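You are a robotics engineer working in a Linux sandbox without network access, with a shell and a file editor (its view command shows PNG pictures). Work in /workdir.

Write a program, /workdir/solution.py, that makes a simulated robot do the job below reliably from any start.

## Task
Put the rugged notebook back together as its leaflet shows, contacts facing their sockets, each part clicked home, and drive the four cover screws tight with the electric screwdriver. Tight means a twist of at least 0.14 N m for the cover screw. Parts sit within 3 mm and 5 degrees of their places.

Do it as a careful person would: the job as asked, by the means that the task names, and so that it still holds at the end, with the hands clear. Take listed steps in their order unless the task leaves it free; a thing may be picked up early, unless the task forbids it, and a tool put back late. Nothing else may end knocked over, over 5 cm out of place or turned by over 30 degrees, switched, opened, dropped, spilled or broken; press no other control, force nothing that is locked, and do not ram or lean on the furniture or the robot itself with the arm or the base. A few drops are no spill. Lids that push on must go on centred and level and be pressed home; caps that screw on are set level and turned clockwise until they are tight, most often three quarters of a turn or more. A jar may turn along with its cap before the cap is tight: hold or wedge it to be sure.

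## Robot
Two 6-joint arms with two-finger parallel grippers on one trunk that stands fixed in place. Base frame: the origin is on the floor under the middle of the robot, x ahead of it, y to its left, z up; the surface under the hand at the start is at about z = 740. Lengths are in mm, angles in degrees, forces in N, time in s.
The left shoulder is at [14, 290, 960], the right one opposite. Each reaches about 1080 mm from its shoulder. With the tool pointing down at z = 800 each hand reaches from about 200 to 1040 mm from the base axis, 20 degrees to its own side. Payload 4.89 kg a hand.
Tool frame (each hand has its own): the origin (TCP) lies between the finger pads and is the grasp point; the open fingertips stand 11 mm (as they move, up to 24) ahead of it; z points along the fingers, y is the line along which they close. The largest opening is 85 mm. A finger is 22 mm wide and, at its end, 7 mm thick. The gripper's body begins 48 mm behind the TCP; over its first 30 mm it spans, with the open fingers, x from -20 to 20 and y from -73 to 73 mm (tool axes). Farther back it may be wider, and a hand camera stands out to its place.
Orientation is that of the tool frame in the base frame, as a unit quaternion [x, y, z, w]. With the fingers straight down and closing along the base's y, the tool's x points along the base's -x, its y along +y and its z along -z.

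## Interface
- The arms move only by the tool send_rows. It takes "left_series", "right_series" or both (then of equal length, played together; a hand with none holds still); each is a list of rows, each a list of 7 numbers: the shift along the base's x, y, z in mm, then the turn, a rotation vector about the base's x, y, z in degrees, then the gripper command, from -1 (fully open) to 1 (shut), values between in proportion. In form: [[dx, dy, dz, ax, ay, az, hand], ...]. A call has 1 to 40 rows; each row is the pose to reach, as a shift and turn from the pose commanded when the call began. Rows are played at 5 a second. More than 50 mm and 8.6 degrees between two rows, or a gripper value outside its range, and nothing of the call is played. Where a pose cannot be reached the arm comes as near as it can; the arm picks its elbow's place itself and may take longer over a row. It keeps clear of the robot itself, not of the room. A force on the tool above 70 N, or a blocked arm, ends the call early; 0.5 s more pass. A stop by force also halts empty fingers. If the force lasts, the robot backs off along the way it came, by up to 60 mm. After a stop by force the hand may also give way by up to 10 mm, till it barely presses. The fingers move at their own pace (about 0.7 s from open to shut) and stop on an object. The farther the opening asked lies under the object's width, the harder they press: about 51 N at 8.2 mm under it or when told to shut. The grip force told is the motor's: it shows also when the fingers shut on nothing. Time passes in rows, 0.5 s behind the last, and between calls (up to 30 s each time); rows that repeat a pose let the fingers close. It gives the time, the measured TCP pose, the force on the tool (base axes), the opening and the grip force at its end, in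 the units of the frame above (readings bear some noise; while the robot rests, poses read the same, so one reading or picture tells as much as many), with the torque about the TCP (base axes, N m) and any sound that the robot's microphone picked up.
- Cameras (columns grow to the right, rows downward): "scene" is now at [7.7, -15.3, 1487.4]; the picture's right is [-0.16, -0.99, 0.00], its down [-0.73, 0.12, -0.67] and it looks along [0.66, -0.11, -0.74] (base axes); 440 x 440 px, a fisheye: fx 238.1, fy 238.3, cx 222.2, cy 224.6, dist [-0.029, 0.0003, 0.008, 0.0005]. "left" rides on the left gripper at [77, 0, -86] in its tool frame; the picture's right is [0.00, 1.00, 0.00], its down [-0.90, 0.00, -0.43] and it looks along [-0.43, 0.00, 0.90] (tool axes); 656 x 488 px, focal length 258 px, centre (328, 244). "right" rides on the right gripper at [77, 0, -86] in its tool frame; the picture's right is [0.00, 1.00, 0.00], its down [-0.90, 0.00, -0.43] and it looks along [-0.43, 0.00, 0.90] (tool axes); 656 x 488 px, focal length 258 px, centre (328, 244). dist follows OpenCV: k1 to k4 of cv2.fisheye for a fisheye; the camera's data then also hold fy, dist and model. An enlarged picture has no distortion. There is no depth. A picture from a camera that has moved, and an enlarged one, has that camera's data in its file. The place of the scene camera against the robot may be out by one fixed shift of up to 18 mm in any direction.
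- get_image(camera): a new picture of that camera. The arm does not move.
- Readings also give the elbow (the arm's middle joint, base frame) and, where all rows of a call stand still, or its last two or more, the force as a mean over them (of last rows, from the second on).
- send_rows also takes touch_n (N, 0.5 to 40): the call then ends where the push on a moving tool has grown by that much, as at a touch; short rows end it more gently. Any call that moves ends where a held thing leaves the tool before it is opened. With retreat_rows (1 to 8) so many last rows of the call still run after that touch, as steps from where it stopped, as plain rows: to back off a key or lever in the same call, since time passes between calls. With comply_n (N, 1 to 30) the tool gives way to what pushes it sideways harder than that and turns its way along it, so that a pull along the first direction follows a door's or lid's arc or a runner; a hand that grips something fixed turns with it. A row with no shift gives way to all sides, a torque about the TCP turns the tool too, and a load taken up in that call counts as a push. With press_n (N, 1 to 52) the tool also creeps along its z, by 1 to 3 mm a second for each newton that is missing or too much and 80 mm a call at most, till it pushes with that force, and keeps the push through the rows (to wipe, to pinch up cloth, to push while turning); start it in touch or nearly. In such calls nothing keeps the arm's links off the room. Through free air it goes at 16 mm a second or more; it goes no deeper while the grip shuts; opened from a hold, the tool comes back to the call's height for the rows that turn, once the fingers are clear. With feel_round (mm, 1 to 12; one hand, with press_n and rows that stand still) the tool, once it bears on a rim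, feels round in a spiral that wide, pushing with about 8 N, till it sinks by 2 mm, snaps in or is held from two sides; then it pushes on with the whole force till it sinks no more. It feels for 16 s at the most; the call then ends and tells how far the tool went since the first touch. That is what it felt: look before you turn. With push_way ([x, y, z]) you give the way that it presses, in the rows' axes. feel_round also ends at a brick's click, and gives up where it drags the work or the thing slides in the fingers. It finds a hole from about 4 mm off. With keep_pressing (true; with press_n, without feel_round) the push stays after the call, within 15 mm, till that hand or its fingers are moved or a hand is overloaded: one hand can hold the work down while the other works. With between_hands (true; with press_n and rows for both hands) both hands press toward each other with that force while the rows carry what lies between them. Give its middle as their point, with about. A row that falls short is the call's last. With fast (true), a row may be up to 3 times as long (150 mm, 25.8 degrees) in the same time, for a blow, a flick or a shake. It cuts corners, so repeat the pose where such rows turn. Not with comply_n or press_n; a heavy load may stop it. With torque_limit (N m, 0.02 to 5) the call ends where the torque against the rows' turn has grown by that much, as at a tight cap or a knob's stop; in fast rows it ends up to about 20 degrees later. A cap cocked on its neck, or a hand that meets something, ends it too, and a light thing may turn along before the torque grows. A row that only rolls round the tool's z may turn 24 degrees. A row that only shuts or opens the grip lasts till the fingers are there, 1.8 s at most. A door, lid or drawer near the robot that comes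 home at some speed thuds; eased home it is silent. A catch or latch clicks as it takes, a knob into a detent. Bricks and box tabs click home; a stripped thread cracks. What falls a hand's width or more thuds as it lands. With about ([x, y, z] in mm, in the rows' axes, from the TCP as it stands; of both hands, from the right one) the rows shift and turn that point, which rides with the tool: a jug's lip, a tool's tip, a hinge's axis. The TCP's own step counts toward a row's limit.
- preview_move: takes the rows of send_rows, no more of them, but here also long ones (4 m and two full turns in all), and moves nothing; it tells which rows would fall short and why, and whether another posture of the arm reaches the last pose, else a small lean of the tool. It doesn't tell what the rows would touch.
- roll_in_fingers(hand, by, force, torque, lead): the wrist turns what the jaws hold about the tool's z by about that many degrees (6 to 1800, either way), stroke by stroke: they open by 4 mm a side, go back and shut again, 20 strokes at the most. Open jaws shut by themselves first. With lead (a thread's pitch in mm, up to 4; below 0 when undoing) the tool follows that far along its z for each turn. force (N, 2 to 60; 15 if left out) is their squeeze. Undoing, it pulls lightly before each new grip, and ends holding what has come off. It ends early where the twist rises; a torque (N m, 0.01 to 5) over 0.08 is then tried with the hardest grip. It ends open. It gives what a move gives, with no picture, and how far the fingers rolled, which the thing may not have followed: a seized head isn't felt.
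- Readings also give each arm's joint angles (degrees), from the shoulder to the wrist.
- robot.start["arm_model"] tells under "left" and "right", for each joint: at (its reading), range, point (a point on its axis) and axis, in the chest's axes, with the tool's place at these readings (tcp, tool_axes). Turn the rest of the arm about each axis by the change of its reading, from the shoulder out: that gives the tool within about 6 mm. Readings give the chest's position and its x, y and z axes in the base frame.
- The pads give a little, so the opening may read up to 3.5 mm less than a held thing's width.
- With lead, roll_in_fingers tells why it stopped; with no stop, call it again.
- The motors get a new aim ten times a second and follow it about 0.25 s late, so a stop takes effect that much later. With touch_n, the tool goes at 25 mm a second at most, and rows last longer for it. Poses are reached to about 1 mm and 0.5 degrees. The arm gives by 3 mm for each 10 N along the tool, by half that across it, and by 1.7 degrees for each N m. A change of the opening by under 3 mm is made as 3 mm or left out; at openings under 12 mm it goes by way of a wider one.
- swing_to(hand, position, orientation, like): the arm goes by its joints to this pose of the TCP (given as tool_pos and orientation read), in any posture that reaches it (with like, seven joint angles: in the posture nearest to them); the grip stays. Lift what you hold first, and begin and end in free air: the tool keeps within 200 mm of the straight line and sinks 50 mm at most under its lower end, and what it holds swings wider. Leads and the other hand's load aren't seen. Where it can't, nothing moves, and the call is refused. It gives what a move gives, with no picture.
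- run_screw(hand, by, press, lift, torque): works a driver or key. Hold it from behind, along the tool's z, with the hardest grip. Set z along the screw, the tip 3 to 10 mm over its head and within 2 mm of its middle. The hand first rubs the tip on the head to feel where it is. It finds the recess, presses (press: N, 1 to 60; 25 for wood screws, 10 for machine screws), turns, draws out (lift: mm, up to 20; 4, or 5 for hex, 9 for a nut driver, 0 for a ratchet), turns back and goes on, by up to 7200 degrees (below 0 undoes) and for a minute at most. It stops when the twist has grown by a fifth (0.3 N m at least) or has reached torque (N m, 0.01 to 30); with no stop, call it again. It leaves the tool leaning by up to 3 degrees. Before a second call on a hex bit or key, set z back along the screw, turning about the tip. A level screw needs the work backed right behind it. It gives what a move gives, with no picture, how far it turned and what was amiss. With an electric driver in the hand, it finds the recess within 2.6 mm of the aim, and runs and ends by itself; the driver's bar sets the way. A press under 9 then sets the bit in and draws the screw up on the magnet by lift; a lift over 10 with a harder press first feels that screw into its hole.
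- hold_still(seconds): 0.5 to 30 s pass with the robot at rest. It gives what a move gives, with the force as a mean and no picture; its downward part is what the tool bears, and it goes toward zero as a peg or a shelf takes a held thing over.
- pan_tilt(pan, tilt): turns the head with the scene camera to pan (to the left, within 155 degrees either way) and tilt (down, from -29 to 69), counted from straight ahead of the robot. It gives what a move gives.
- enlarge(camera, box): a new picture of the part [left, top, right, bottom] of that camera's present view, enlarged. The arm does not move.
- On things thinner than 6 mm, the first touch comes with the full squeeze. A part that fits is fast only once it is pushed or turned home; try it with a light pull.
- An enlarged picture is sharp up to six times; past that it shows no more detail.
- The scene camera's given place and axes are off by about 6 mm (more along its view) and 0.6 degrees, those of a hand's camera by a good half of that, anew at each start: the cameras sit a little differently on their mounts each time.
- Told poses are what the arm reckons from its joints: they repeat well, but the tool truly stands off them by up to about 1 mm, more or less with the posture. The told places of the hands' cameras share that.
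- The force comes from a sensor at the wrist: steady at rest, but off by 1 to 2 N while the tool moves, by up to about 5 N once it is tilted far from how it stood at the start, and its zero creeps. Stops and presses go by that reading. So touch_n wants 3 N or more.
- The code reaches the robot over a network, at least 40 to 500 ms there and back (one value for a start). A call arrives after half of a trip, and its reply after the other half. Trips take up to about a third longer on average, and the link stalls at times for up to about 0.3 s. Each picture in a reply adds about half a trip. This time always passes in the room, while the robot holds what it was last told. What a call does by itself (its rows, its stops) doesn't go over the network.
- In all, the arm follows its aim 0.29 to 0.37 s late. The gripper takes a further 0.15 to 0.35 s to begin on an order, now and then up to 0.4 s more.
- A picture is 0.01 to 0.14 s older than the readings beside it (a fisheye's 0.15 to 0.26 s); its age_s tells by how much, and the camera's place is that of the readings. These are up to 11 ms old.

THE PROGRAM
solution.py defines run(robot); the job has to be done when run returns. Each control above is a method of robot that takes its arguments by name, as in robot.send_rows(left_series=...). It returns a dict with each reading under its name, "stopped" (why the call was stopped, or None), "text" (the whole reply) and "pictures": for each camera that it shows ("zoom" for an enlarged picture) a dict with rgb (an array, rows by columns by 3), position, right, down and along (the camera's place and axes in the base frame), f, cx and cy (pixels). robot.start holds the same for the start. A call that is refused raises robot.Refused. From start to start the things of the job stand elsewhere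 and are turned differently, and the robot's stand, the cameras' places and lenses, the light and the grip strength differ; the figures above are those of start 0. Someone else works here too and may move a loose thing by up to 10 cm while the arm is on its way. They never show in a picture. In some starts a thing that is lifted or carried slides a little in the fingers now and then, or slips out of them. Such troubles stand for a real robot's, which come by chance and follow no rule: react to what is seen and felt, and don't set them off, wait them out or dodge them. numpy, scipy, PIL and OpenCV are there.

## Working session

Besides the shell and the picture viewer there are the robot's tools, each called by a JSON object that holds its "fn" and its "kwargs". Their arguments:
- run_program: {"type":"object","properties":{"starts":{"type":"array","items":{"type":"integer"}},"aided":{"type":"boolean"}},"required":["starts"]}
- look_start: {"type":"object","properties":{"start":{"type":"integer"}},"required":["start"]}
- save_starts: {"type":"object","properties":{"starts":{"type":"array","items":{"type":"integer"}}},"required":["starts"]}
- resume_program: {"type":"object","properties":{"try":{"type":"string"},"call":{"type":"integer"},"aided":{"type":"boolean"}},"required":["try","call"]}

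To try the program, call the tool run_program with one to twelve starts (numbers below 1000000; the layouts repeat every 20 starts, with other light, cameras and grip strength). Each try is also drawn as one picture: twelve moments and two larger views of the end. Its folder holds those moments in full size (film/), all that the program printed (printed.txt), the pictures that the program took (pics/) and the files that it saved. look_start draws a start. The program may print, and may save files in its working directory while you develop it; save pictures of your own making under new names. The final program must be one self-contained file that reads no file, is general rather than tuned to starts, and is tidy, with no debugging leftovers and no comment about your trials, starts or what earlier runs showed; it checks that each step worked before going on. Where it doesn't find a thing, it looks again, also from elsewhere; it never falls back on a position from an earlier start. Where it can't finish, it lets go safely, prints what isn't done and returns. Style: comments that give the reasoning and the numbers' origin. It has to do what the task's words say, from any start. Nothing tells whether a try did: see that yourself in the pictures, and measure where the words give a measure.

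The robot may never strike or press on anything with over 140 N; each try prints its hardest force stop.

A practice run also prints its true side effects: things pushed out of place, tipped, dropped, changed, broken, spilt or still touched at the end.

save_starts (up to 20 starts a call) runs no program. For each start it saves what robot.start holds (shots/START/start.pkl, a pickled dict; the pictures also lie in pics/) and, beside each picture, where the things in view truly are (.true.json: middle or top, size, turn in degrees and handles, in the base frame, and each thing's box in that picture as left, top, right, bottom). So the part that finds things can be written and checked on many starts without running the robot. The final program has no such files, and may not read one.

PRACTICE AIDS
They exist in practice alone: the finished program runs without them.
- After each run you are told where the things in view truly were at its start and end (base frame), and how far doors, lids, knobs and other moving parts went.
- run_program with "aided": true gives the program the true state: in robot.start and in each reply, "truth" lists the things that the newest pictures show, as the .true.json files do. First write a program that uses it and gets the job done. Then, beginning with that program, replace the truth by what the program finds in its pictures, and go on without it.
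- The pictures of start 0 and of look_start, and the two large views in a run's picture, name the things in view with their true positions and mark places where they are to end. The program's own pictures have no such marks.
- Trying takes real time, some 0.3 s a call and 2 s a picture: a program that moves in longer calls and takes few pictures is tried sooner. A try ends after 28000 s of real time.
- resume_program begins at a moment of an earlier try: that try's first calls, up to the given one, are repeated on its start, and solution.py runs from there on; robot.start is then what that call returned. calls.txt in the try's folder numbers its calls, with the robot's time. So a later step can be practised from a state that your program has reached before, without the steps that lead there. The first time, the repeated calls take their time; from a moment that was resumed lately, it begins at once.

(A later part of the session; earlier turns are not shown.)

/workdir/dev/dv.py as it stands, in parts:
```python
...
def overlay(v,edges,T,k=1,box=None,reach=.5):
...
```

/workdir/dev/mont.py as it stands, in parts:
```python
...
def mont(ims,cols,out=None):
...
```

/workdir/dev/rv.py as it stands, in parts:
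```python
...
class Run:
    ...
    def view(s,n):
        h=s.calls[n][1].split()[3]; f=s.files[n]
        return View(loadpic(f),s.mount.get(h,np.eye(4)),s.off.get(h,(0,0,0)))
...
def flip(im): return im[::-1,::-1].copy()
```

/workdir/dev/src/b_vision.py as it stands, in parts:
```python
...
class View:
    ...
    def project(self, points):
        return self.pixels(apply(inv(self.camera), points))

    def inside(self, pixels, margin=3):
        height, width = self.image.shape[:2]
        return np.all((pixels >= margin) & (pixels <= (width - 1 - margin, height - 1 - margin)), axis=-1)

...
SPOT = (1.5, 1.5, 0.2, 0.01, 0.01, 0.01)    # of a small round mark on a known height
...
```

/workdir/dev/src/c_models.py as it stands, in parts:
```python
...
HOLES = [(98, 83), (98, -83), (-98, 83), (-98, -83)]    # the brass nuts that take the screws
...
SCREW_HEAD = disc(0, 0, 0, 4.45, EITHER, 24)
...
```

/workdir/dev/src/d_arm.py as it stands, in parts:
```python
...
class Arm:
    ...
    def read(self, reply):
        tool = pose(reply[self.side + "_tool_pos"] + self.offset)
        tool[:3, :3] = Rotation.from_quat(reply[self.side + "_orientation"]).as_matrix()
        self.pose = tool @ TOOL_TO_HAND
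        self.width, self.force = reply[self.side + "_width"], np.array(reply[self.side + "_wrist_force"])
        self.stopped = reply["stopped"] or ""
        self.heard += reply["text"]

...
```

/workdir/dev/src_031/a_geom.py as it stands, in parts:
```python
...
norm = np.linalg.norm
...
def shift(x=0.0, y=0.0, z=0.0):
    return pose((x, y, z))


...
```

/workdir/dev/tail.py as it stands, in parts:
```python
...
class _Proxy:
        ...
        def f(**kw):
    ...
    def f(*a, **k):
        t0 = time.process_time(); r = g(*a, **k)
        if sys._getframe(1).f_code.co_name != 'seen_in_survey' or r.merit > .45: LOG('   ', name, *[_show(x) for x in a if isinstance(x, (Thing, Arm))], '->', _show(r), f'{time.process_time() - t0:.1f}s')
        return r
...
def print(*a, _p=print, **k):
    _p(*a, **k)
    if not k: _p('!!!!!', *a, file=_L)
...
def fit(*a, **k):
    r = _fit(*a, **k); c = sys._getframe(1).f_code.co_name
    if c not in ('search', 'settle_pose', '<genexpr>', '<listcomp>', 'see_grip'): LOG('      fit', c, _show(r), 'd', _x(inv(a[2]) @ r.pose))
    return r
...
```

```bash
cd /workdir; for s in 5 6 10; do grep -B3 -A9 "see_notebook.*None" runs/033_start$s/log.txt | grep "notebook" | cut -c1-170; done; grep -h "fit screw_in_hole" runs/033_start*/log.txt | sed -E 's/.* s([0-9.]+) v.*/\1/' | sort | tr '\n' ' '; echo; grep -h "fit set_screw" runs/033_start*/log.txt | sed -E 's/.* s([0-9.]+) v.*/\1/' | sort | tr '\n' ' '; echo; grep -B1 -A2 -h "feel_round" runs/033_start{5,10,15,19,23}/log.txt | grep -v enlarge | cut -c1-170
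cat > /tmp/a.py <<'E'
exec(open('/workdir/dev/rv.py').read())
ims=[]
for s,n,h in ((6,241,3),(10,219,1)):
    r=Run(f'033_start{s}'); v=r.view(n); H=r.N@shift(*HOLES[h],48); f=fit([v],SCREW_HEAD,H,SPOT,1.5); print(f.score,f.position-H[:3,3])
    ims.append(flip(overlay(v,SCREW_HEAD,f.pose,2,(170,120,490,370))))
mont(ims,2,'/tmp/m.png')
E
python3 /tmp/a.py
```

```text
      fit see_notebook Fit(641.1 13.8 740.0 -0.0 -0.0 -0.1 s0.55 v0.88) d -0.1 -0.2 -0.0 -0.0 -0.0 0.0
    search notebook@641.2 14.0 740.0 0.0 0.0 -0.1 -> Fit(641.6 12.8 741.5 -0.2 -0.2 0.0 s0.63 v0.88) 0.1s
    see_notebook right -> None 0.2s
      fit see_notebook Fit(639.8 -34.8 740.0 -0.0 -0.0 -0.0 s0.51 v0.92) d 0.0 -0.2 0.0 -0.0 -0.0 0.0
    search notebook@639.8 -34.6 740.0 0.0 0.0 -0.0 -> Fit(640.3 -35.8 741.5 -0.1 -0.2 0.1 s0.65 v0.91) 0.1s
    see_notebook right -> None 0.1s
      fit see_notebook Fit(540.0 -35.9 740.0 -0.0 0.0 -0.2 s0.52 v0.93) d -0.0 -0.1 -0.0 -0.0 0.0 -0.0
    search notebook@540.0 -35.8 740.0 0.0 0.0 -0.2 -> Fit(540.7 -37.0 741.4 -0.1 -0.3 -0.0 s0.59 v0.93) 0.1s
    see_notebook right -> None 0.1s
0.46 0.54 0.67 0.67 0.67 0.79 0.83 0.83 0.83 0.83 0.88 0.88 0.88 0.88 0.92 0.92 0.92 0.92 0.92 0.92 0.92 0.92 0.92 0.92 0.92 0.92 0.92 0.92 0.96 0.96 0.96 0.96 0.96 0.96 0.96 0.96 0.96 0.96 0.96 0.96 1.00 1.00 
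0.50 0.50 0.50 0.50 0.56 0.56 0.81 0.88 0.88 0.88 0.88 0.88 0.94 0.94 0.94 0.94 0.94 0.94 0.94 0.94 0.94 0.94 0.94 0.94 0.94 0.94 1.00 1.00 1.00 1.00 1.00 1.00 1.00 1.00 1.00 1.00 1.00 1.00 1.00 1.00 1.00 1.00 1.00 1.00 1.00 1.00 1.00 1.00 
#219 t372 r r19 {'touch_n': 3} [544.5 97.7 810.6 -0.1 0.2 0.3] F [0.2, 0.2, 0.2] w 9.2 stopped in row 10 (right hand): the force on the tool changed by as mu 
#220 t377 r r8 {'press_n': 8, 'feel_round': 4} [544.1 96.2 803.8 -0.1 0.2 0.3] F [-0.2, 0.0, 1.1] w 8.8 stopped in row 8 (right hand): it sank and bears again, or is held
#221 t379 r r4  [544.1 96.2 803.8 -0.1 0.2 0.3] F [-0.1, -0.3, 0.1] w 20.4  
#222 t380 r r2  [544.6 96.1 848.9 -0.1 0.2 0.3] F [-0.1, 0.2, 0.0] w 20.4  
--
#196 t422 r r19 {'touch_n': 3} [637.5 47.0 809.2 0.1 0.3 -0.2] F [-0.9, -0.4, -0.2] w 8.8 stopped in row 12 (right hand): the force on the tool changed by as mu 
#197 t428 r r8 {'press_n': 8, 'feel_round': 4} [637.1 47.8 803.7 -0.5 0.5 0.2] F [-1.5, -1.6, 0.8] w 8.8 stopped in row 8 (right hand): it sank and bears again, or is hel
#198 t431 r r4  [637.1 47.8 803.7 -0.5 0.5 0.2] F [-1.0, -0.6, -0.2] w 20.4  
#199 t432 r r2  [637.7 48.1 848.3 -0.5 0.5 0.2] F [-0.6, -0.1, -0.4] w 20.4  
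--
#197 t378 r r19 {'touch_n': 3} [639.2 -169.2 811.3 0.0 0.6 -0.8] F [-0.3, -0.5, -0.2] w 9.2 stopped in row 9 (right hand): the force on the tool changed by as muc 
#198 t382 r r8 {'press_n': 8, 'feel_round': 4} [638.3 -168.4 804.0 0.2 -0.0 -0.5] F [-0.2, -0.6, 0.2] w 8.8 stopped in row 8 (right hand): it sank and bears again, or is 
#199 t384 r r4  [638.3 -168.4 804.0 0.2 0.1 -0.5] F [-0.4, -0.4, -0.6] w 20.4  
#200 t386 r r2  [638.3 -168.7 848.3 0.2 0.1 -0.5] F [-0.2, -0.4, -1.3] w 20.4  
--
#221 t375 r r19 {'touch_n': 3} [542.0 -52.5 806.3 -0.2 0.1 0.2] F [-1.5, 0.8, 0.9] w 8.8 stopped in row 13 (right hand): the force on the tool changed by as mu 
#222 t381 r r8 {'press_n': 8, 'feel_round': 4} [542.2 -51.6 803.9 -0.6 0.1 0.2] F [-0.7, -0.2, 1.3] w 8.8 stopped in row 8 (right hand): it sank and bears again, or is he
#223 t383 r r4  [542.1 -51.6 803.9 -0.6 0.1 0.2] F [-0.8, 0.5, 0.5] w 20.4  
#224 t384 r r2  [542.2 -51.3 848.7 -0.6 0.1 0.2] F [-0.6, 0.4, 0.3] w 20.4  
--
#290 t563 r r21 {'touch_n': 6} [682.7 -81.2 997.2 0.3 -0.2 -3.4] F [1.0, 1.0, -3.6] w 42.0 stopped in row 10 (right hand): the force on the tool changed by as mu 
#291 t584 r r8 {'press_n': 9, 'feel_round': 4} [683.8 -81.9 943.6 0.5 -0.1 -1.9] F [-1.2, 0.8, 2.3] w 42.0  ['the right tool went since the first touch: [0.6, -0.8, 0.0]'
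#292 t585 r r2  [682.6 -81.7 943.6 0.1 -0.5 -2.9] F [-0.4, 1.2, -3.7] w 42.0  
#293 t586 r r1 {'touch_n': 9} [682.6 -81.7 943.6 0.1 -0.5 -2.9] F [0.1, 1.3, -3.7] w 42.0  
0.4583333333333333 [-0.07  0.3  -0.  ]
0.5416666666666666 [ 0.46 -0.3   0.01]
```

View /tmp/m.png

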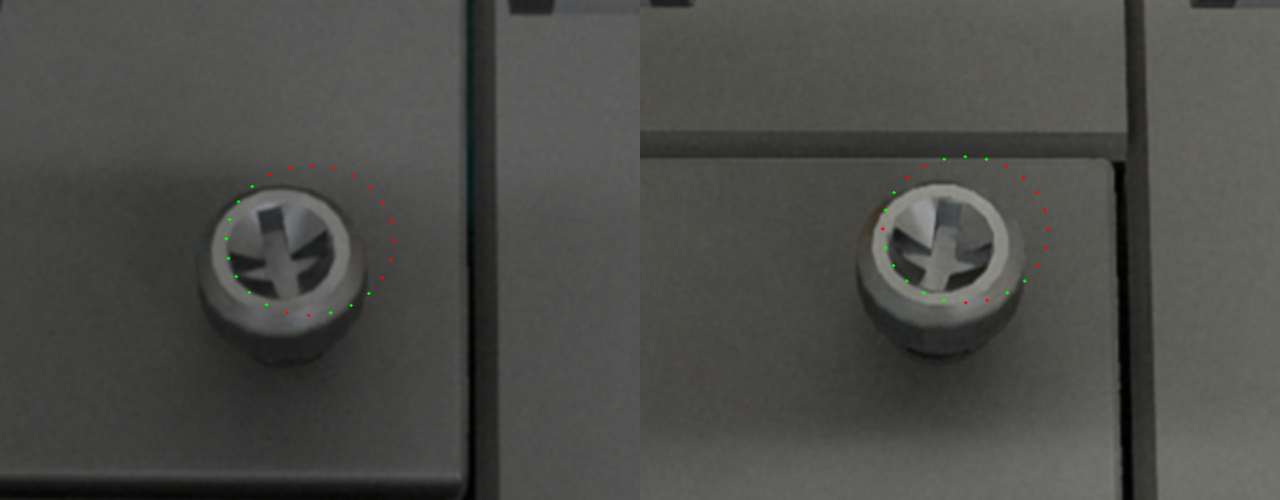

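```bash
cd /workdir; grep -A12 "^#277" runs/033_start10/log.txt | sed 's/ module.*cover\[/ [/' | cut -c1-250; cat > /tmp/a.py <<'E'
exec(open('/workdir/dev/rv.py').read())
r=Run('033_start10'); ims=[]
for n in [n for n in sorted(r.files) if n>278][:4]:
    v=r.view(n); p=v.project(np.array([651,-197,743.])); print(n,p,v.focal/norm(v.camera[:3,3]-(651,-197,743)))
    if v.inside(p,20): ims.append(flip(cv2.imread(r.files[n]))); ims.append(cv2.resize(flip(cv2.getRectSubPix(cv2.imread(r.files[n]),(82,61),tuple(p))),None,fx=8,fy=8,interpolation=cv2.INTER_CUBIC))
mont(ims[:4],2,'/tmp/m.png')
E
python3 /tmp/a.py
```

```text
#277 t573 r r4  [701.4 -188.5 831.7 -0.3 0.1 -0.1] F [-0.7, -0.3, 0.2] w 8.8  
#278 t574 r r3  [701.5 -188.0 799.5 -0.3 0.1 -0.1] F [-0.9, -0.2, 0.3] w 0.0  
!!!!! Trouble in setting screw 2 in its hole: the screw slipped out of the fingers.
#279 t576 r r1  [701.2 -187.4 832.6 -0.3 0.2 -0.1] F [-0.6, -0.5, -0.5] w 0.0  
#280 t578 r r8  [516.0 -36.4 1029.6 -0.3 0.1 -0.1] F [-0.3, -0.4, -0.5] w 84.8  ['heard: thud']
#281 t578 enlarge right [91, 0, 569, 356] [540, -35, 784]y-90t0 screw[638, 48, 780]y172t0 screw[638, -118, 780]y-101t0 screw[651, -197, 743]y109t77 screw[698, -218, 752]y-96t0 screwdriver[740, -23, 899]y-82t0
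    search notebook@540.7 -37.0 740.0 0.0 0.0 -0.0 -> Fit(540.2 -36.0 739.3 0.1 0.2 -0.2 s0.79 v1.00) 0.2s
    settle_pose notebook@540.7 -37.0 740.0 0.0 0.0 -0.0 -> Fit(540.2 -35.9 739.1 0.2 0.2 -0.2 s0.78 v1.00) 0.0s
#282 t578 enlarge right [0, 0, 656, 488] [540, -35, 784]y-90t0 screw[638, 48, 780]y172t0 screw[638, -118, 780]y-101t0 screw[651, -197, 743]y109t77 screw[698, -218, 752]y-96t0 screwdriver[740, -23, 899]y-82t0
    search notebook@540.7 -37.0 740.0 0.0 0.0 -0.0 -> Fit(540.2 -35.8 739.1 0.1 0.2 -0.2 s0.74 v1.00) 0.3s
    settle_pose notebook@540.7 -37.0 740.0 0.0 0.0 -0.0 -> Fit(540.2 -35.7 738.7 0.2 0.4 -0.2 s0.74 v1.00) 0.0s
    locate notebook@540.2 -35.9 739.1 0.2 0.2 -0.2 ->  0.5s
===== 7 setting screw 2 in its hole call 282
281 [194.81 361.99] 0.7704064304053436
282 [232.64 263.87] 0.5623334287104268
284 [267.91 156.4 ] 2.3969872385514703
287 [ 549.72 -234.99] 9.791807312864282
```

View /tmp/m.png

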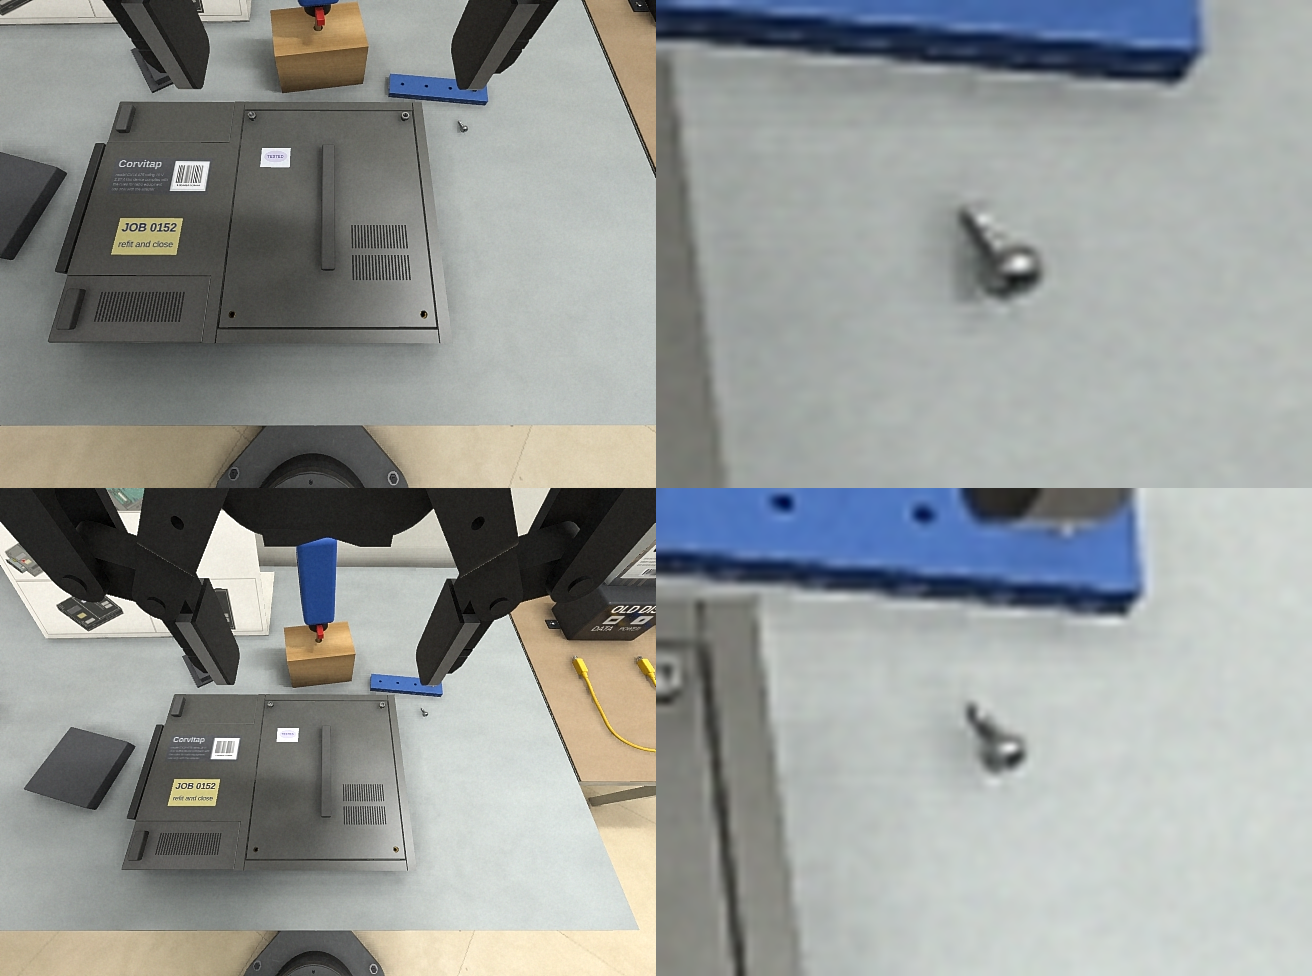

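```bash
cd /workdir; ls; ls dev dev/src runs | head -100; wc -l dev/src/*.py; cat dev/build.py; cat dev/tail.py; cat dev/ed.py
```

```text
dev
pics
runs
shots
solution.py
start0
dev:
__pycache__
ba.py
ba2.py
build.py
cal.pkl
cam.py
crop.py
dv.py
ed.py
lay.py
lib.py
mont.py
obs.pkl
refine.py
rv.py
src
src_031
st.py
sv.py
t_cal.py
tail.py

dev/src:
a_geom.py
b_vision.py
c_models.py
d_arm.py
e_bench.py
f_job.py

runs:
002_start1
003_start5
004_start5
005_start3
006_start1
006_start12
006_start3
007_start3
008_start3
009_start3
010_start3
011_start3
012_start3
013_start3
014_start3
015_start3
016_start3
017_start3
018_start3
019_start3
020_start3
021_start3
022_start3
023_start3
024_start3
025_start3
026_start0
026_start10
026_start14
026_start16
026_start18
026_start2
026_start4
026_start5
026_start7
026_start9
027_start1
027_start12
027_start13
027_start15
027_start16
027_start18
027_start19
027_start3
027_start4
027_start6
027_start8
027_start9
028_start1
028_start8
029_start1
029_start8
030_start8
031_start0
031_start12
031_start14
031_start16
031_start18
031_start3
031_start4
031_start5
031_start7
031_start9
032_start0
032_start3
033_start1
033_start10
033_start11
   68 dev/src/a_geom.py
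  278 dev/src/b_vision.py
  118 dev/src/c_models.py
  212 dev/src/d_arm.py
  234 dev/src/e_bench.py
  318 dev/src/f_job.py
 1228 total
import glob,sys
src=''.join(open(f).read() for f in sorted(glob.glob('/workdir/dev/src/*.py')))
a=dict(x.split('=',1) for x in sys.argv[1:] if '=' in x)
if 'final' not in sys.argv:
    src+=f"\nRESUME={a.get('resume')!r}\nSTOP={a.get('stop',99)}\nDEV_WRAP=[n for n in ('choose','see_notebook','screw_in_hole','seen_in_survey','calibrate','locate') if hasattr(Job,n)]\n"+open('/workdir/dev/tail.py').read()
    if 'extra' in a: src+=open(a['extra']).read()
open('/workdir/solution.py','w').write(src); compile(src,'solution.py','exec'); print(src.count('\n'),'lines')


# ---------------- development logging (not part of the final program) ----------------
import sys, pickle, time, traceback, os, copy
cv2.setNumThreads(1)
_L = open('log.txt', 'a', buffering=1)
def LOG(*a): print(*a, file=_L)
def _x(T): return ' '.join(f'{v:.1f}' for v in np.r_[T[:3, 3], lean_and_yaw(T)[0][:2], yaw_of(T)])
OFF = {}
class _Proxy:
    def __init__(s, r): s.r = r; s.start = r.start; s.Refused = r.Refused; s.n = 0; s.t = 0; s.truth = {}
    def __getattr__(s, name):
        def f(**kw):
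            r = getattr(s.r, name)(**kw); s.n += 1; s.t = r.get('t', s.t)
            for t in r.get('truth') or []:
                if 'size' in t and t['name'] != 'cover screw': s.truth[t['name']] = t
            if name in ('enlarge', 'get_image'):
                T = [f"{t['name'].split()[-1]}{[int(c) for c in t['centre']]}y{t.get('yaw'):.0f}t{t.get('tilt'):.0f}" for t in r.get('truth') or [] if 'size' in t and t['name'].split()[-1] in ('module','disk','pack','drive','cover','screw','screwdriver')]
                LOG(f'#{s.n} t{s.t:.0f}', name, kw.get('camera'), kw.get('box'), *(T if kw.get('camera') != 'scene' else [])); return r
            h = kw.get('hand') or ('left' if 'left_series' in kw else 'right')
            rows = kw.get(h + '_series'); opt = {k: v for k, v in kw.items() if not k.endswith('series') and k != 'hand'}
            T = pose(r[h + '_tool_pos'] + OFF.get(h, np.zeros(3))); T[:3, :3] = Rotation.from_quat(r[h + '_orientation']).as_matrix()
            extra = [l[:200] for l in r['text'].split('\n') if not l.startswith(('left_', 'right_', 'chest', 'head', 't:', 'stopped', 'truth', 'stops so far')) and 'joints allow' not in l]
            LOG(f'#{s.n} t{s.t:.0f}', h[0], name if not rows else f'r{len(rows)}', opt or '', '[' + _x(T @ TOOL_TO_HAND) + ']', 'F', r[h + '_wrist_force'], 'w', r[h + '_width'], (r['stopped'] or '')[:70 + 200 * ('limit' in (r['stopped'] or ''))], extra or '')
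            return r
        return f
def _show(v):
    if isinstance(v, np.ndarray): return '[' + _x(v) + ']' if v.shape == (4, 4) else str(np.round(v, 1)) if v.size < 8 else ''
    if isinstance(v, Fit): return f'Fit({_x(v.pose)} s{v.score:.2f} v{v.seen:.2f})'
    if isinstance(v, Thing): return v.name + ('' if v.pose is None else '@' + _x(v.pose))
    if isinstance(v, Arm): return v.side
    if isinstance(v, (tuple, list)): return '(' + ','.join(_show(x) for x in v) + ')'
    return str(v) if isinstance(v, (int, float, str, bool, type(None))) else ''
def _wrap(owner, name):
    g = owner[name] if isinstance(owner, dict) else getattr(owner, name)
    def f(*a, **k):
        t0 = time.process_time(); r = g(*a, **k)
        if sys._getframe(1).f_code.co_name != 'seen_in_survey' or r.merit > .45: LOG('   ', name, *[_show(x) for x in a if isinstance(x, (Thing, Arm))], '->', _show(r), f'{time.process_time() - t0:.1f}s')
        return r
    if isinstance(owner, dict): owner[name] = f
    else: setattr(owner, name, f)
for _n in ('search', 'settle_pose'): _wrap(globals(), _n)
for _n in DEV_WRAP: _wrap(Job, _n)
_sg = Arm.see_grip
def _see_grip(a):
    g = a.grip; r = _sg(a); LOG('    true_grip', a.side, a.load.name, '->', _show(a.grip), f's{r:.2f} d', _x(inv(a.grip) @ g)); return r
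Arm.see_grip = _see_grip
def print(*a, _p=print, **k):
    _p(*a, **k)
    if not k: _p('!!!!!', *a, file=_L)
_fit = fit
def fit(*a, **k):
    r = _fit(*a, **k); c = sys._getframe(1).f_code.co_name
    if c not in ('search', 'settle_pose', '<genexpr>', '<listcomp>', 'see_grip'): LOG('      fit', c, _show(r), 'd', _x(inv(a[2]) @ r.pose))
    return r
_steps = Job.steps
def _state(job):
    return dict(mounts=[a.mount for a in job.arms], offsets=[a.offset for a in job.arms], things={k: v.pose for k, v in vars(job).items() if isinstance(v, Thing)}, parts=[p.pose for p in job.parts],
                plain={k: v for k, v in vars(job).items() if not isinstance(v, Thing) and k not in ('robot', 'arms', 'parts', 'get_bearings')}, opening=[a.opening for a in job.arms], aim=[a.aim for a in job.arms])
def _dev_steps(job):
    first = 0
    if RESUME:
        st = pickle.load(open(RESUME, 'rb')); first = st['k']; job.robot.n = st['n']
        for a, m, o, aim, f in zip(job.arms, st['mounts'], st['opening'], st['aim'], st['offsets']): a.correct(m, f); a.opening, a.aim = o, aim; OFF[a.side] = a.offset
        for k, v in st['things'].items(): getattr(job, k).pose = v
        for p, v in zip(job.parts, st['parts']): p.pose = v
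        vars(job).update(st['plain'])
        if first > 5: job.notebook.edges = job.notebook.outline = CLOSED_NOTEBOOK_EDGES
    for k, (words, step, args) in enumerate(_steps(job)):
        if k < first or k >= STOP: continue
        def f(*a, k=k, words=words, step=step):
            LOG('=====', k, words, 'call', job.robot.n); st = _state(job)
            pickle.dump(dict(st, k=k, n=job.robot.n), open(f'state{job.robot.n}.pkl', 'wb'))
            step(*a)
            OFF.update({a.side: a.offset for a in job.arms})
            if k == 0: LOG('offsets', *[np.round(a.offset, 1) for a in job.arms], 'mounts', *[np.round(np.r_[a.mount[:3, 3], rotation_vector(a.mount)], 2) for a in job.arms], 'N', _x(job.notebook.pose))
        if k == 0: job.get_bearings = f
        yield words, f, args
Job.steps = _dev_steps
_run = run
def run(robot):
    p = _Proxy(robot)
    try: _run(p)
    except Exception: LOG(traceback.format_exc()); print(traceback.format_exc()[-600:])
    LOG('END t', p.t, 'cpu', time.process_time())
def sub(p,*pairs):
    import glob
    p=glob.glob('/workdir/dev/src/'+p+'_*.py')[0] if len(p)==1 else p
    s=open(p).read()
    for a,b in zip(pairs[::2],pairs[1::2]):
        assert s.count(a)==1,(s.count(a),a); s=s.replace(a,b)
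    open(p,'w').write(s)
```

```bash
cd /workdir; cat dev/src/a_geom.py dev/src/b_vision.py
```

```text
import itertools

import cv2
import numpy as np
from scipy.optimize import least_squares
from scipy.spatial.transform import Rotation

# ----------------------------------------------------------------------------------------------
# Rigid poses, as 4 x 4 matrices (mm, degrees)
# ----------------------------------------------------------------------------------------------

inv = np.linalg.inv
norm = np.linalg.norm


def pose(position=(0, 0, 0), turn=(0, 0, 0)):
    """The pose at `position`, turned by the rotation vector `turn`."""
    result = np.eye(4)
    result[:3, :3] = cv2.Rodrigues(np.radians(np.asarray(turn, float)))[0]
    result[:3, 3] = position
    return result


def shift(x=0.0, y=0.0, z=0.0):
    return pose((x, y, z))


def spin(degrees):
    return pose(turn=(0, 0, degrees))


def moved_to(frame, position):
    result = frame.copy()
    result[:3, 3] = position
    return result


def apply(frame, points):
    return np.asarray(points, float) @ frame[:3, :3].T + frame[:3, 3]


def rotation_vector(frame):
    return Rotation.from_matrix(frame[:3, :3]).as_rotvec(degrees=True)


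def lean_and_yaw(frame):
    """Splits a turn into a yaw about the vertical and then a lean about a level axis."""
    up = frame[:3, 2]
    axis = np.cross((0, 0, 1), up)
    lean = axis / max(norm(axis), 1e-9) * np.degrees(np.arctan2(norm(axis), up[2]))
    level = pose(turn=-lean) @ frame
    return lean, np.degrees(np.arctan2(level[1, 0], level[0, 0]))


def tilt_of(frame):
    return norm(lean_and_yaw(frame)[0])


def yaw_of(frame):
    return lean_and_yaw(frame)[1]


def wrap(degrees, period=360.0):
    return (degrees + period / 2) % period - period / 2


def unit(vector):
    return vector / np.maximum(norm(vector, axis=-1, keepdims=True), 1e-9)


# ----------------------------------------------------------------------------------------------
# Seeing: every thing is a set of edges, found coarsely in a view from above and then fitted
# ----------------------------------------------------------------------------------------------

# An edge is told by the colour difference across it (weights of red, green and blue), which
# holds up under any light far better than the colours themselves.
LIGHT, DARK, EITHER, YELLOW, BLUE, GREEN = range(6)
TONES = np.array([[1 / 3, 1 / 3, 1 / 3], [-1 / 3, -1 / 3, -1 / 3], [1 / 3, 1 / 3, 1 / 3],
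                  [0.5, 0.5, -1], [-0.75, -0.25, 1], [-1, 1, 0]], np.float32)
BLACK_LEVEL = 25.0    # added to the brightness that a step is divided by, so that grain in shadows counts little
FAINTEST = 0.06       # the least relative step that counts as an edge


# When an edge shows, as bounds on the cosine between its outward direction and the way to the camera.
# A block's outline is its top edge on the far side and its foot on the near side; a round wall's
# outline is where the view grazes it.
ALWAYS, FAR_SIDE, NEAR_SIDE, GRAZED = (-2, 2), (-2, 0), (0, 2), (-0.13, 0.13)


def line(start, end, tone, outward, pitch=3.0, shows=ALWAYS):
    """Edge points as rows: place, direction along the edge, direction out of the patch, tone, when it shows."""
    start, end = np.asarray(start, float), np.asarray(end, float)
    count = max(2, int(round(norm(end - start) / pitch)))
    share = (np.arange(count)[:, None] + 0.5) / count
    rest = np.concatenate([unit(end - start), outward, [tone], shows])
    return np.hstack([start + share * (end - start), np.tile(rest, (count, 1))])


def rectangle(x0, x1, y0, y1, z, tone, pitch=3.0, shows=ALWAYS):
    return np.vstack([line((x0, y0, z), (x1, y0, z), tone, (0, -1, 0), pitch, shows),
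                      line((x0, y1, z), (x1, y1, z), tone, (0, 1, 0), pitch, shows),
                      line((x0, y0, z), (x0, y1, z), tone, (-1, 0, 0), pitch, shows),
                      line((x1, y0, z), (x1, y1, z), tone, (1, 0, 0), pitch, shows)])


def block(x0, x1, y0, y1, foot, top, tone, pitch=3.0):
    return np.vstack([rectangle(x0, x1, y0, y1, top, tone, pitch, FAR_SIDE),
                      rectangle(x0, x1, y0, y1, foot, tone, pitch, NEAR_SIDE)])


def disc(x, y, z, radius, tone, count=16, shows=ALWAYS):
    angle = np.arange(count) * 2 * np.pi / count
    out = np.column_stack([np.cos(angle), np.sin(angle), np.zeros(count)])
    return np.hstack([(x, y, z) + radius * out, np.cross((0, 0, 1), out), out, np.tile([tone, *shows], (count, 1))])


def rod(start, end, radius, tone, pitch, first=(1, 0, 0), second=(0, 1, 0), angles=range(0, 360, 15)):
    """The outline of a round wall about a line, over the angles from the direction `first` toward `second`."""
    outs = [np.cos(a) * np.array(first) + np.sin(a) * np.array(second) for a in np.radians(angles)]
    return np.vstack([line(start + radius * out, end + radius * out, tone, out, pitch, GRAZED) for out in outs])


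def rounded_block(low, high, radius, tone, pitch):
    """The outline of a block with opposite corners `low` and `high` whose twelve edges are rounded."""
    middle, half, axes = np.add(low, high) / 2, np.subtract(high, low) / 2 - radius, np.eye(3)
    parts = []
    for k in range(3):
        for first, second in itertools.product((axes[k - 1], -axes[k - 1]), (axes[k - 2], -axes[k - 2])):
            centre, along = middle + (first + second) * half, axes[k] * half
            parts.append(rod(centre - along, centre + along, radius, tone, pitch, first, second, range(0, 91, 15)))
    return np.vstack(parts)


def placed(edges, frame):
    turn = frame[:3, :3].T
    return np.hstack([apply(frame, edges[:, :3]), edges[:, 3:6] @ turn, edges[:, 6:9] @ turn, edges[:, 9:]])


def showing(edges, eye):
    """Which of the edge points show from the place `eye`."""
    sight = eye - edges[:, :3]
    sight -= edges[:, 3:6] * np.sum(sight * edges[:, 3:6], axis=1, keepdims=True)
    cosine = np.sum(edges[:, 6:9] * unit(sight), axis=1)
    return (cosine >= edges[:, 10]) & (cosine <= edges[:, 11])


class View:
    """A picture with its camera's pose; `mount` corrects the told pose in the camera's frame, `offset` in the base's."""

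    def __init__(self, picture, mount=np.eye(4), offset=(0, 0, 0)):
        self.image = cv2.GaussianBlur(np.asarray(picture["rgb"], np.float32), (0, 0), 0.7)
        axes = np.array([picture["right"], picture["down"], picture["along"]], float).T
        self.told = pose(np.add(picture["position"], offset))
        self.told[:3, :3] = Rotation.from_matrix(axes).as_matrix()
        self.camera = self.told @ mount
        self.focal = picture["f"]
        self.centre = np.array([picture["cx"], picture["cy"]]) - 0.5    # pixel centres count from 0

    def pixels(self, local):
        return self.centre + self.focal * local[..., :2] / np.maximum(local[..., 2:], 1.0)

    def project(self, points):
        return self.pixels(apply(inv(self.camera), points))

    def inside(self, pixels, margin=3):
        height, width = self.image.shape[:2]
        return np.all((pixels >= margin) & (pixels <= (width - 1 - margin, height - 1 - margin)), axis=-1)

    def sample(self, pixels):
        pixels = pixels.astype(np.float32)
        return cv2.remap(self.image, pixels[..., 0], pixels[..., 1], cv2.INTER_LINEAR,
                         borderMode=cv2.BORDER_REPLICATE)

    def on_level(self, pixels, z):
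        """Where the rays through these pixels meet the level plane at height z."""
        pixels = np.asarray(pixels, float)
        rays = np.concatenate([(pixels - self.centre) / self.focal, np.ones(pixels.shape[:-1] + (1,))], -1)
        rays = rays @ self.camera[:3, :3].T
        return self.camera[:3, 3] + rays * (z - self.camera[2, 3]) / np.minimum(rays[..., 2:], -1e-3)

    def from_above(self, middle, half, z, grain):
        """The square round `middle` on the level z, redrawn with rows along x and columns along y."""
        steps = np.arange(-round(half / grain), round(half / grain) + 1) * grain
        x, y = np.meshgrid(middle[0] + steps, middle[1] + steps, indexing="ij")
        pixels = self.project(np.dstack([x, y, np.full(x.shape, z)]))
        size = grain * self.focal / norm(self.camera[:3, 3] - (middle[0], middle[1], z))
        smooth = cv2.GaussianBlur(self.image, (0, 0), max(0.3, 0.4 * size))    # against aliasing
        drawn = cv2.remap(smooth, *np.moveaxis(pixels.astype(np.float32), -1, 0), cv2.INTER_LINEAR,
                          borderMode=cv2.BORDER_REPLICATE)
        return drawn, self.inside(pixels), np.dstack([x, y])


def candidates(view, edges, middle, half, z, grain, yaws, keep=6):
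    """The level poses, on the height z and within `half` of `middle`, whose edges best meet the picture's."""
    level = np.median(edges[:, 2])
    eye = view.camera[:3, 3] - (middle[0], middle[1], z)
    pad = int(np.ceil((norm(edges[:, :2], axis=1).max() + np.ptp(edges[:, 2])) / grain)) + 1
    drawn, seen, ground = view.from_above(middle, half + pad * grain, z + level, grain)
    brightness = cv2.blur(drawn.mean(2), (5, 5)) + BLACK_LEVEL
    directions, answers = 24, {}
    for tone in set(edges[:, 9].astype(int)):
        channel = drawn @ TONES[tone]
        fall = -np.dstack([cv2.Sobel(channel, cv2.CV_32F, 0, 1), cv2.Sobel(channel, cv2.CV_32F, 1, 0)]) / 4
        steepness = norm(fall, axis=2) / brightness
        strength, fall = seen * steepness / (steepness + 2 * FAINTEST), unit(fall)
        for k in range(directions):
            angle = 2 * np.pi * k / directions
            match = fall @ np.float32([np.cos(angle), np.sin(angle)])
            match = np.abs(match) if tone == EITHER else np.maximum(match, 0)
            answers[tone, k] = cv2.GaussianBlur(np.float32(strength * match ** 4), (3, 3), 0)
    size = drawn.shape[0] - 2 * pad
    found = []
    for yaw in yaws:
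        turned = placed(edges, spin(yaw))
        turned = turned[showing(turned, eye)]
        turned = turned[np.linspace(0, len(turned) - 1, min(len(turned), 140)).astype(int)]
        # Points above or below the drawn level appear shifted along the line of sight.
        flat = eye[:2] + (turned[:, :2] - eye[:2]) * (eye[2] - level) / (eye[2] - turned[:, 2:3])
        cells = np.clip(np.round(flat / grain).astype(int) + pad, 0, 2 * pad)
        ways = np.round(np.arctan2(turned[:, 7], turned[:, 6]) / (2 * np.pi) * directions).astype(int) % directions
        total = np.zeros((size, size), np.float32)
        for (row, column), way, tone in zip(cells, ways, turned[:, 9].astype(int)):
            total += answers[tone, way][row:row + size, column:column + size]
        for _ in range(min(keep, 4)):
            _, best, _, (column, row) = cv2.minMaxLoc(total)
            found.append((best / len(turned), *ground[row + pad, column + pad], yaw))
            cv2.circle(total, (column, row), 4, 0, -1)
    chosen = []
    for _, x, y, yaw in sorted(found, reverse=True):
        if all(np.hypot(x - a, y - b) > 4 * grain or abs(wrap(yaw - c)) > 20 for a, b, c in chosen):
            chosen.append((x, y, yaw))
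            if len(chosen) == keep:
                break
    return [pose((x, y, z), (0, 0, yaw)) for x, y, yaw in chosen]


def nearest_edges(view, local, reach):
    """For edge points given in the camera's frame: where the picture's edge is, within `reach` mm.

    Returns its pixel, the direction across it, the mm that a pixel spans there, whether the point
    is in the picture and whether an edge was met.
    """
    at = view.pixels(local[:, :3])
    along = unit(view.pixels(local[:, :3] + local[:, 3:6]) - at)
    across = along[:, ::-1] * (1, -1)
    across *= np.sign(np.sum(across * (view.pixels(local[:, :3] + local[:, 6:9]) - at), axis=1))[:, None]
    scale = np.maximum(local[:, 2], 1.0) / view.focal
    span = np.maximum(reach / scale, 2.0)    # never less than two pixels
    half = int(min(np.ceil(np.median(span)), 40)) + 2
    offsets = np.arange(-half, half + 1)
    ladder = at[:, None] + offsets[None, :, None] * across[:, None]
    profile = sum(view.sample(ladder + side * along[:, None]) for side in (-1.2, 0, 1.2)) / 3
    tones = local[:, 9].astype(int)
    channel = np.einsum("nkc,nc->nk", profile, TONES[tones])
    fall = channel[:, :-2] - channel[:, 2:]
    fall[tones == EITHER] = np.abs(fall[tones == EITHER])
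    strength = fall / (cv2.blur(profile.mean(2), (7, 1))[:, 1:-1] + BLACK_LEVEL)
    before, peak, after = fall[:, :-2], fall[:, 1:-1], fall[:, 2:]
    strength, offsets = strength[:, 1:-1], offsets[2:-2]
    merit = np.where((peak >= before) & (peak > after) & (strength > FAINTEST),
                     strength / (strength + 0.3) * np.exp(-(offsets / span[:, None]) ** 2), 0)
    rows, best = np.arange(len(at)), merit.argmax(1)
    before, peak, after = before[rows, best], peak[rows, best], after[rows, best]
    offset = offsets[best] + 0.5 * (before - after) / np.minimum(before - 2 * peak + after, -1e-6)
    visible = view.inside(at) & (local[:, 2] > 20) & showing(local, np.zeros(3))
    met = visible & (merit[rows, best] > 0)
    return at + np.where(met, offset, 0)[:, None] * across, across, scale, visible, met


class Fit:
    """A fitted pose. `score` is the share of the edge points in view that lie on an edge, `seen` the share in view."""

    def __init__(self, frame, score, seen):
        self.pose, self.position, self.score, self.seen = frame, frame[:3, 3], score, seen
        self.merit = score * min(1.0, seen / 0.7)    # a scrap at the picture's border proves little


def fit(views, edges, guess, slack, reach=3.0):
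    """Fits the edges to the pictures, starting from the pose `guess` and looking `reach` mm to either side.

    `slack` is how far the guess may be expected to be off: x, y, z in mm and three turns in
    degrees, in the thing's own frame.
    """
    slack, change = np.asarray(slack, float), np.zeros(6)
    to_cameras = [inv(view.camera) @ guess for view in views]

    def misses(values):
        points = apply(pose(values[:3], values[3:]), edges[:, :3])
        return np.concatenate([np.sum((view.pixels(apply(frame, points)) - at) * across, axis=1) * scale
                               for view, frame, (at, across, scale, _, _) in zip(views, to_cameras, found)])

    for stage in np.geomspace(reach, 0.5, 4 + 2 * int(reach > 2) + 2 * int(reach > 5)):
        local = [placed(edges, frame @ pose(change[:3], change[3:])) for frame in to_cameras]
        found = [nearest_edges(view, points, stage) for view, points in zip(views, local)]
        scale, visible, met = (np.concatenate([each[k] for each in found]) for k in (2, 3, 4))
        miss = misses(change)
        slope = np.column_stack([(misses(change + 0.01 * step) - miss) / 0.01 for step in np.eye(6)])
        step = np.zeros(6)
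        for width in (1.0, 0.7, 0.5, 0.4):
            weight = met / (1 + ((miss + slope @ step) / np.maximum(width * stage, 0.6 * scale)) ** 2) ** 2
            # Neighbouring points share their errors, so a picture counts as 30 points good to 0.2 mm.
            weight *= 30 * len(views) / max(met.sum(), 30) / max(0.2, 0.2 * stage) ** 2
            step = -np.linalg.solve(slope.T @ (slope * weight[:, None]) + np.diag(slack ** -2),
                                    slope.T @ (weight * miss) + change / slack ** 2)
        change += step
    on_edge = met & (np.abs(misses(change)) < np.maximum(0.45, 0.8 * scale))
    turned_to_camera = sum(showing(points, np.zeros(3)).sum() for points in local)
    return Fit(guess @ pose(change[:3], change[3:]), on_edge.sum() / max(visible.sum(), 1),
               visible.sum() / max(turned_to_camera, 1))


FOUND, SURE = 0.6, 0.8    # a true fit has 0.8 to 1 of its edges met, a chance one about a half
LEVEL = (4, 4, 0.5, 0.2, 0.2, 4)    # the slack of a thing that lies flat on a known height
AFLOAT = (4, 4, 8, 0.5, 0.5, 4)     # of such a thing to a camera that is not yet calibrated
ASKEW = (6, 6, 10, 10, 10, 6)       # of one that may lean on something
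HELD = (2, 1, 4, 1.5, 4, 1)         # in the hand's frame: a held thing slides and swings in the plane of the pads
SPOT = (1.5, 1.5, 0.2, 0.01, 0.01, 0.01)    # of a small round mark on a known height


def best(fits):
    return max(fits, key=lambda found: found.merit)


def square(middle, half, z):
    return [(middle[0] + x, middle[1] + y, z) for x in (-half, half) for y in (-half, half)]


def search(view, thing, middle, half, z, slack=LEVEL, yaws=(-180, 180)):
    """The best fit of a thing that lies flat on the height z, within `half` of `middle`."""
    step = np.degrees(1.6 * thing.grain / thing.radius)    # a turn that moves its rim by under two pixels
    guesses = candidates(view, thing.outline, middle, half, z, thing.grain, np.arange(*yaws, step), 4)
    found = best(fit([view], thing.edges, guess, slack, 2 * thing.grain) for guess in guesses)
    if np.ptp(yaws) < 360:
        return found
    # The outlines look the same end for end, so the other way round always gets a hearing.
    return best([found, fit([view], thing.edges, found.pose @ spin(180), slack, 2 * thing.grain)])


def settle_pose(views, thing, guess):
    """The fit near `guess`; flat on its height unless it fits clearly better leaning."""
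    flat = fit(views, thing.edges, guess, LEVEL)
    if not isinstance(thing, Part):
        return flat
    leans = [(0, 0)] + [(x, y) for x in (-9, 0, 9) for y in (-9, 0, 9) if (x or y) and flat.merit < SURE]
    askew = best(fit(views, thing.edges, guess @ pose(turn=(*lean, 0)), ASKEW, 5) for lean in leans)
    return askew if askew.merit > flat.merit + 0.08 else flat
```

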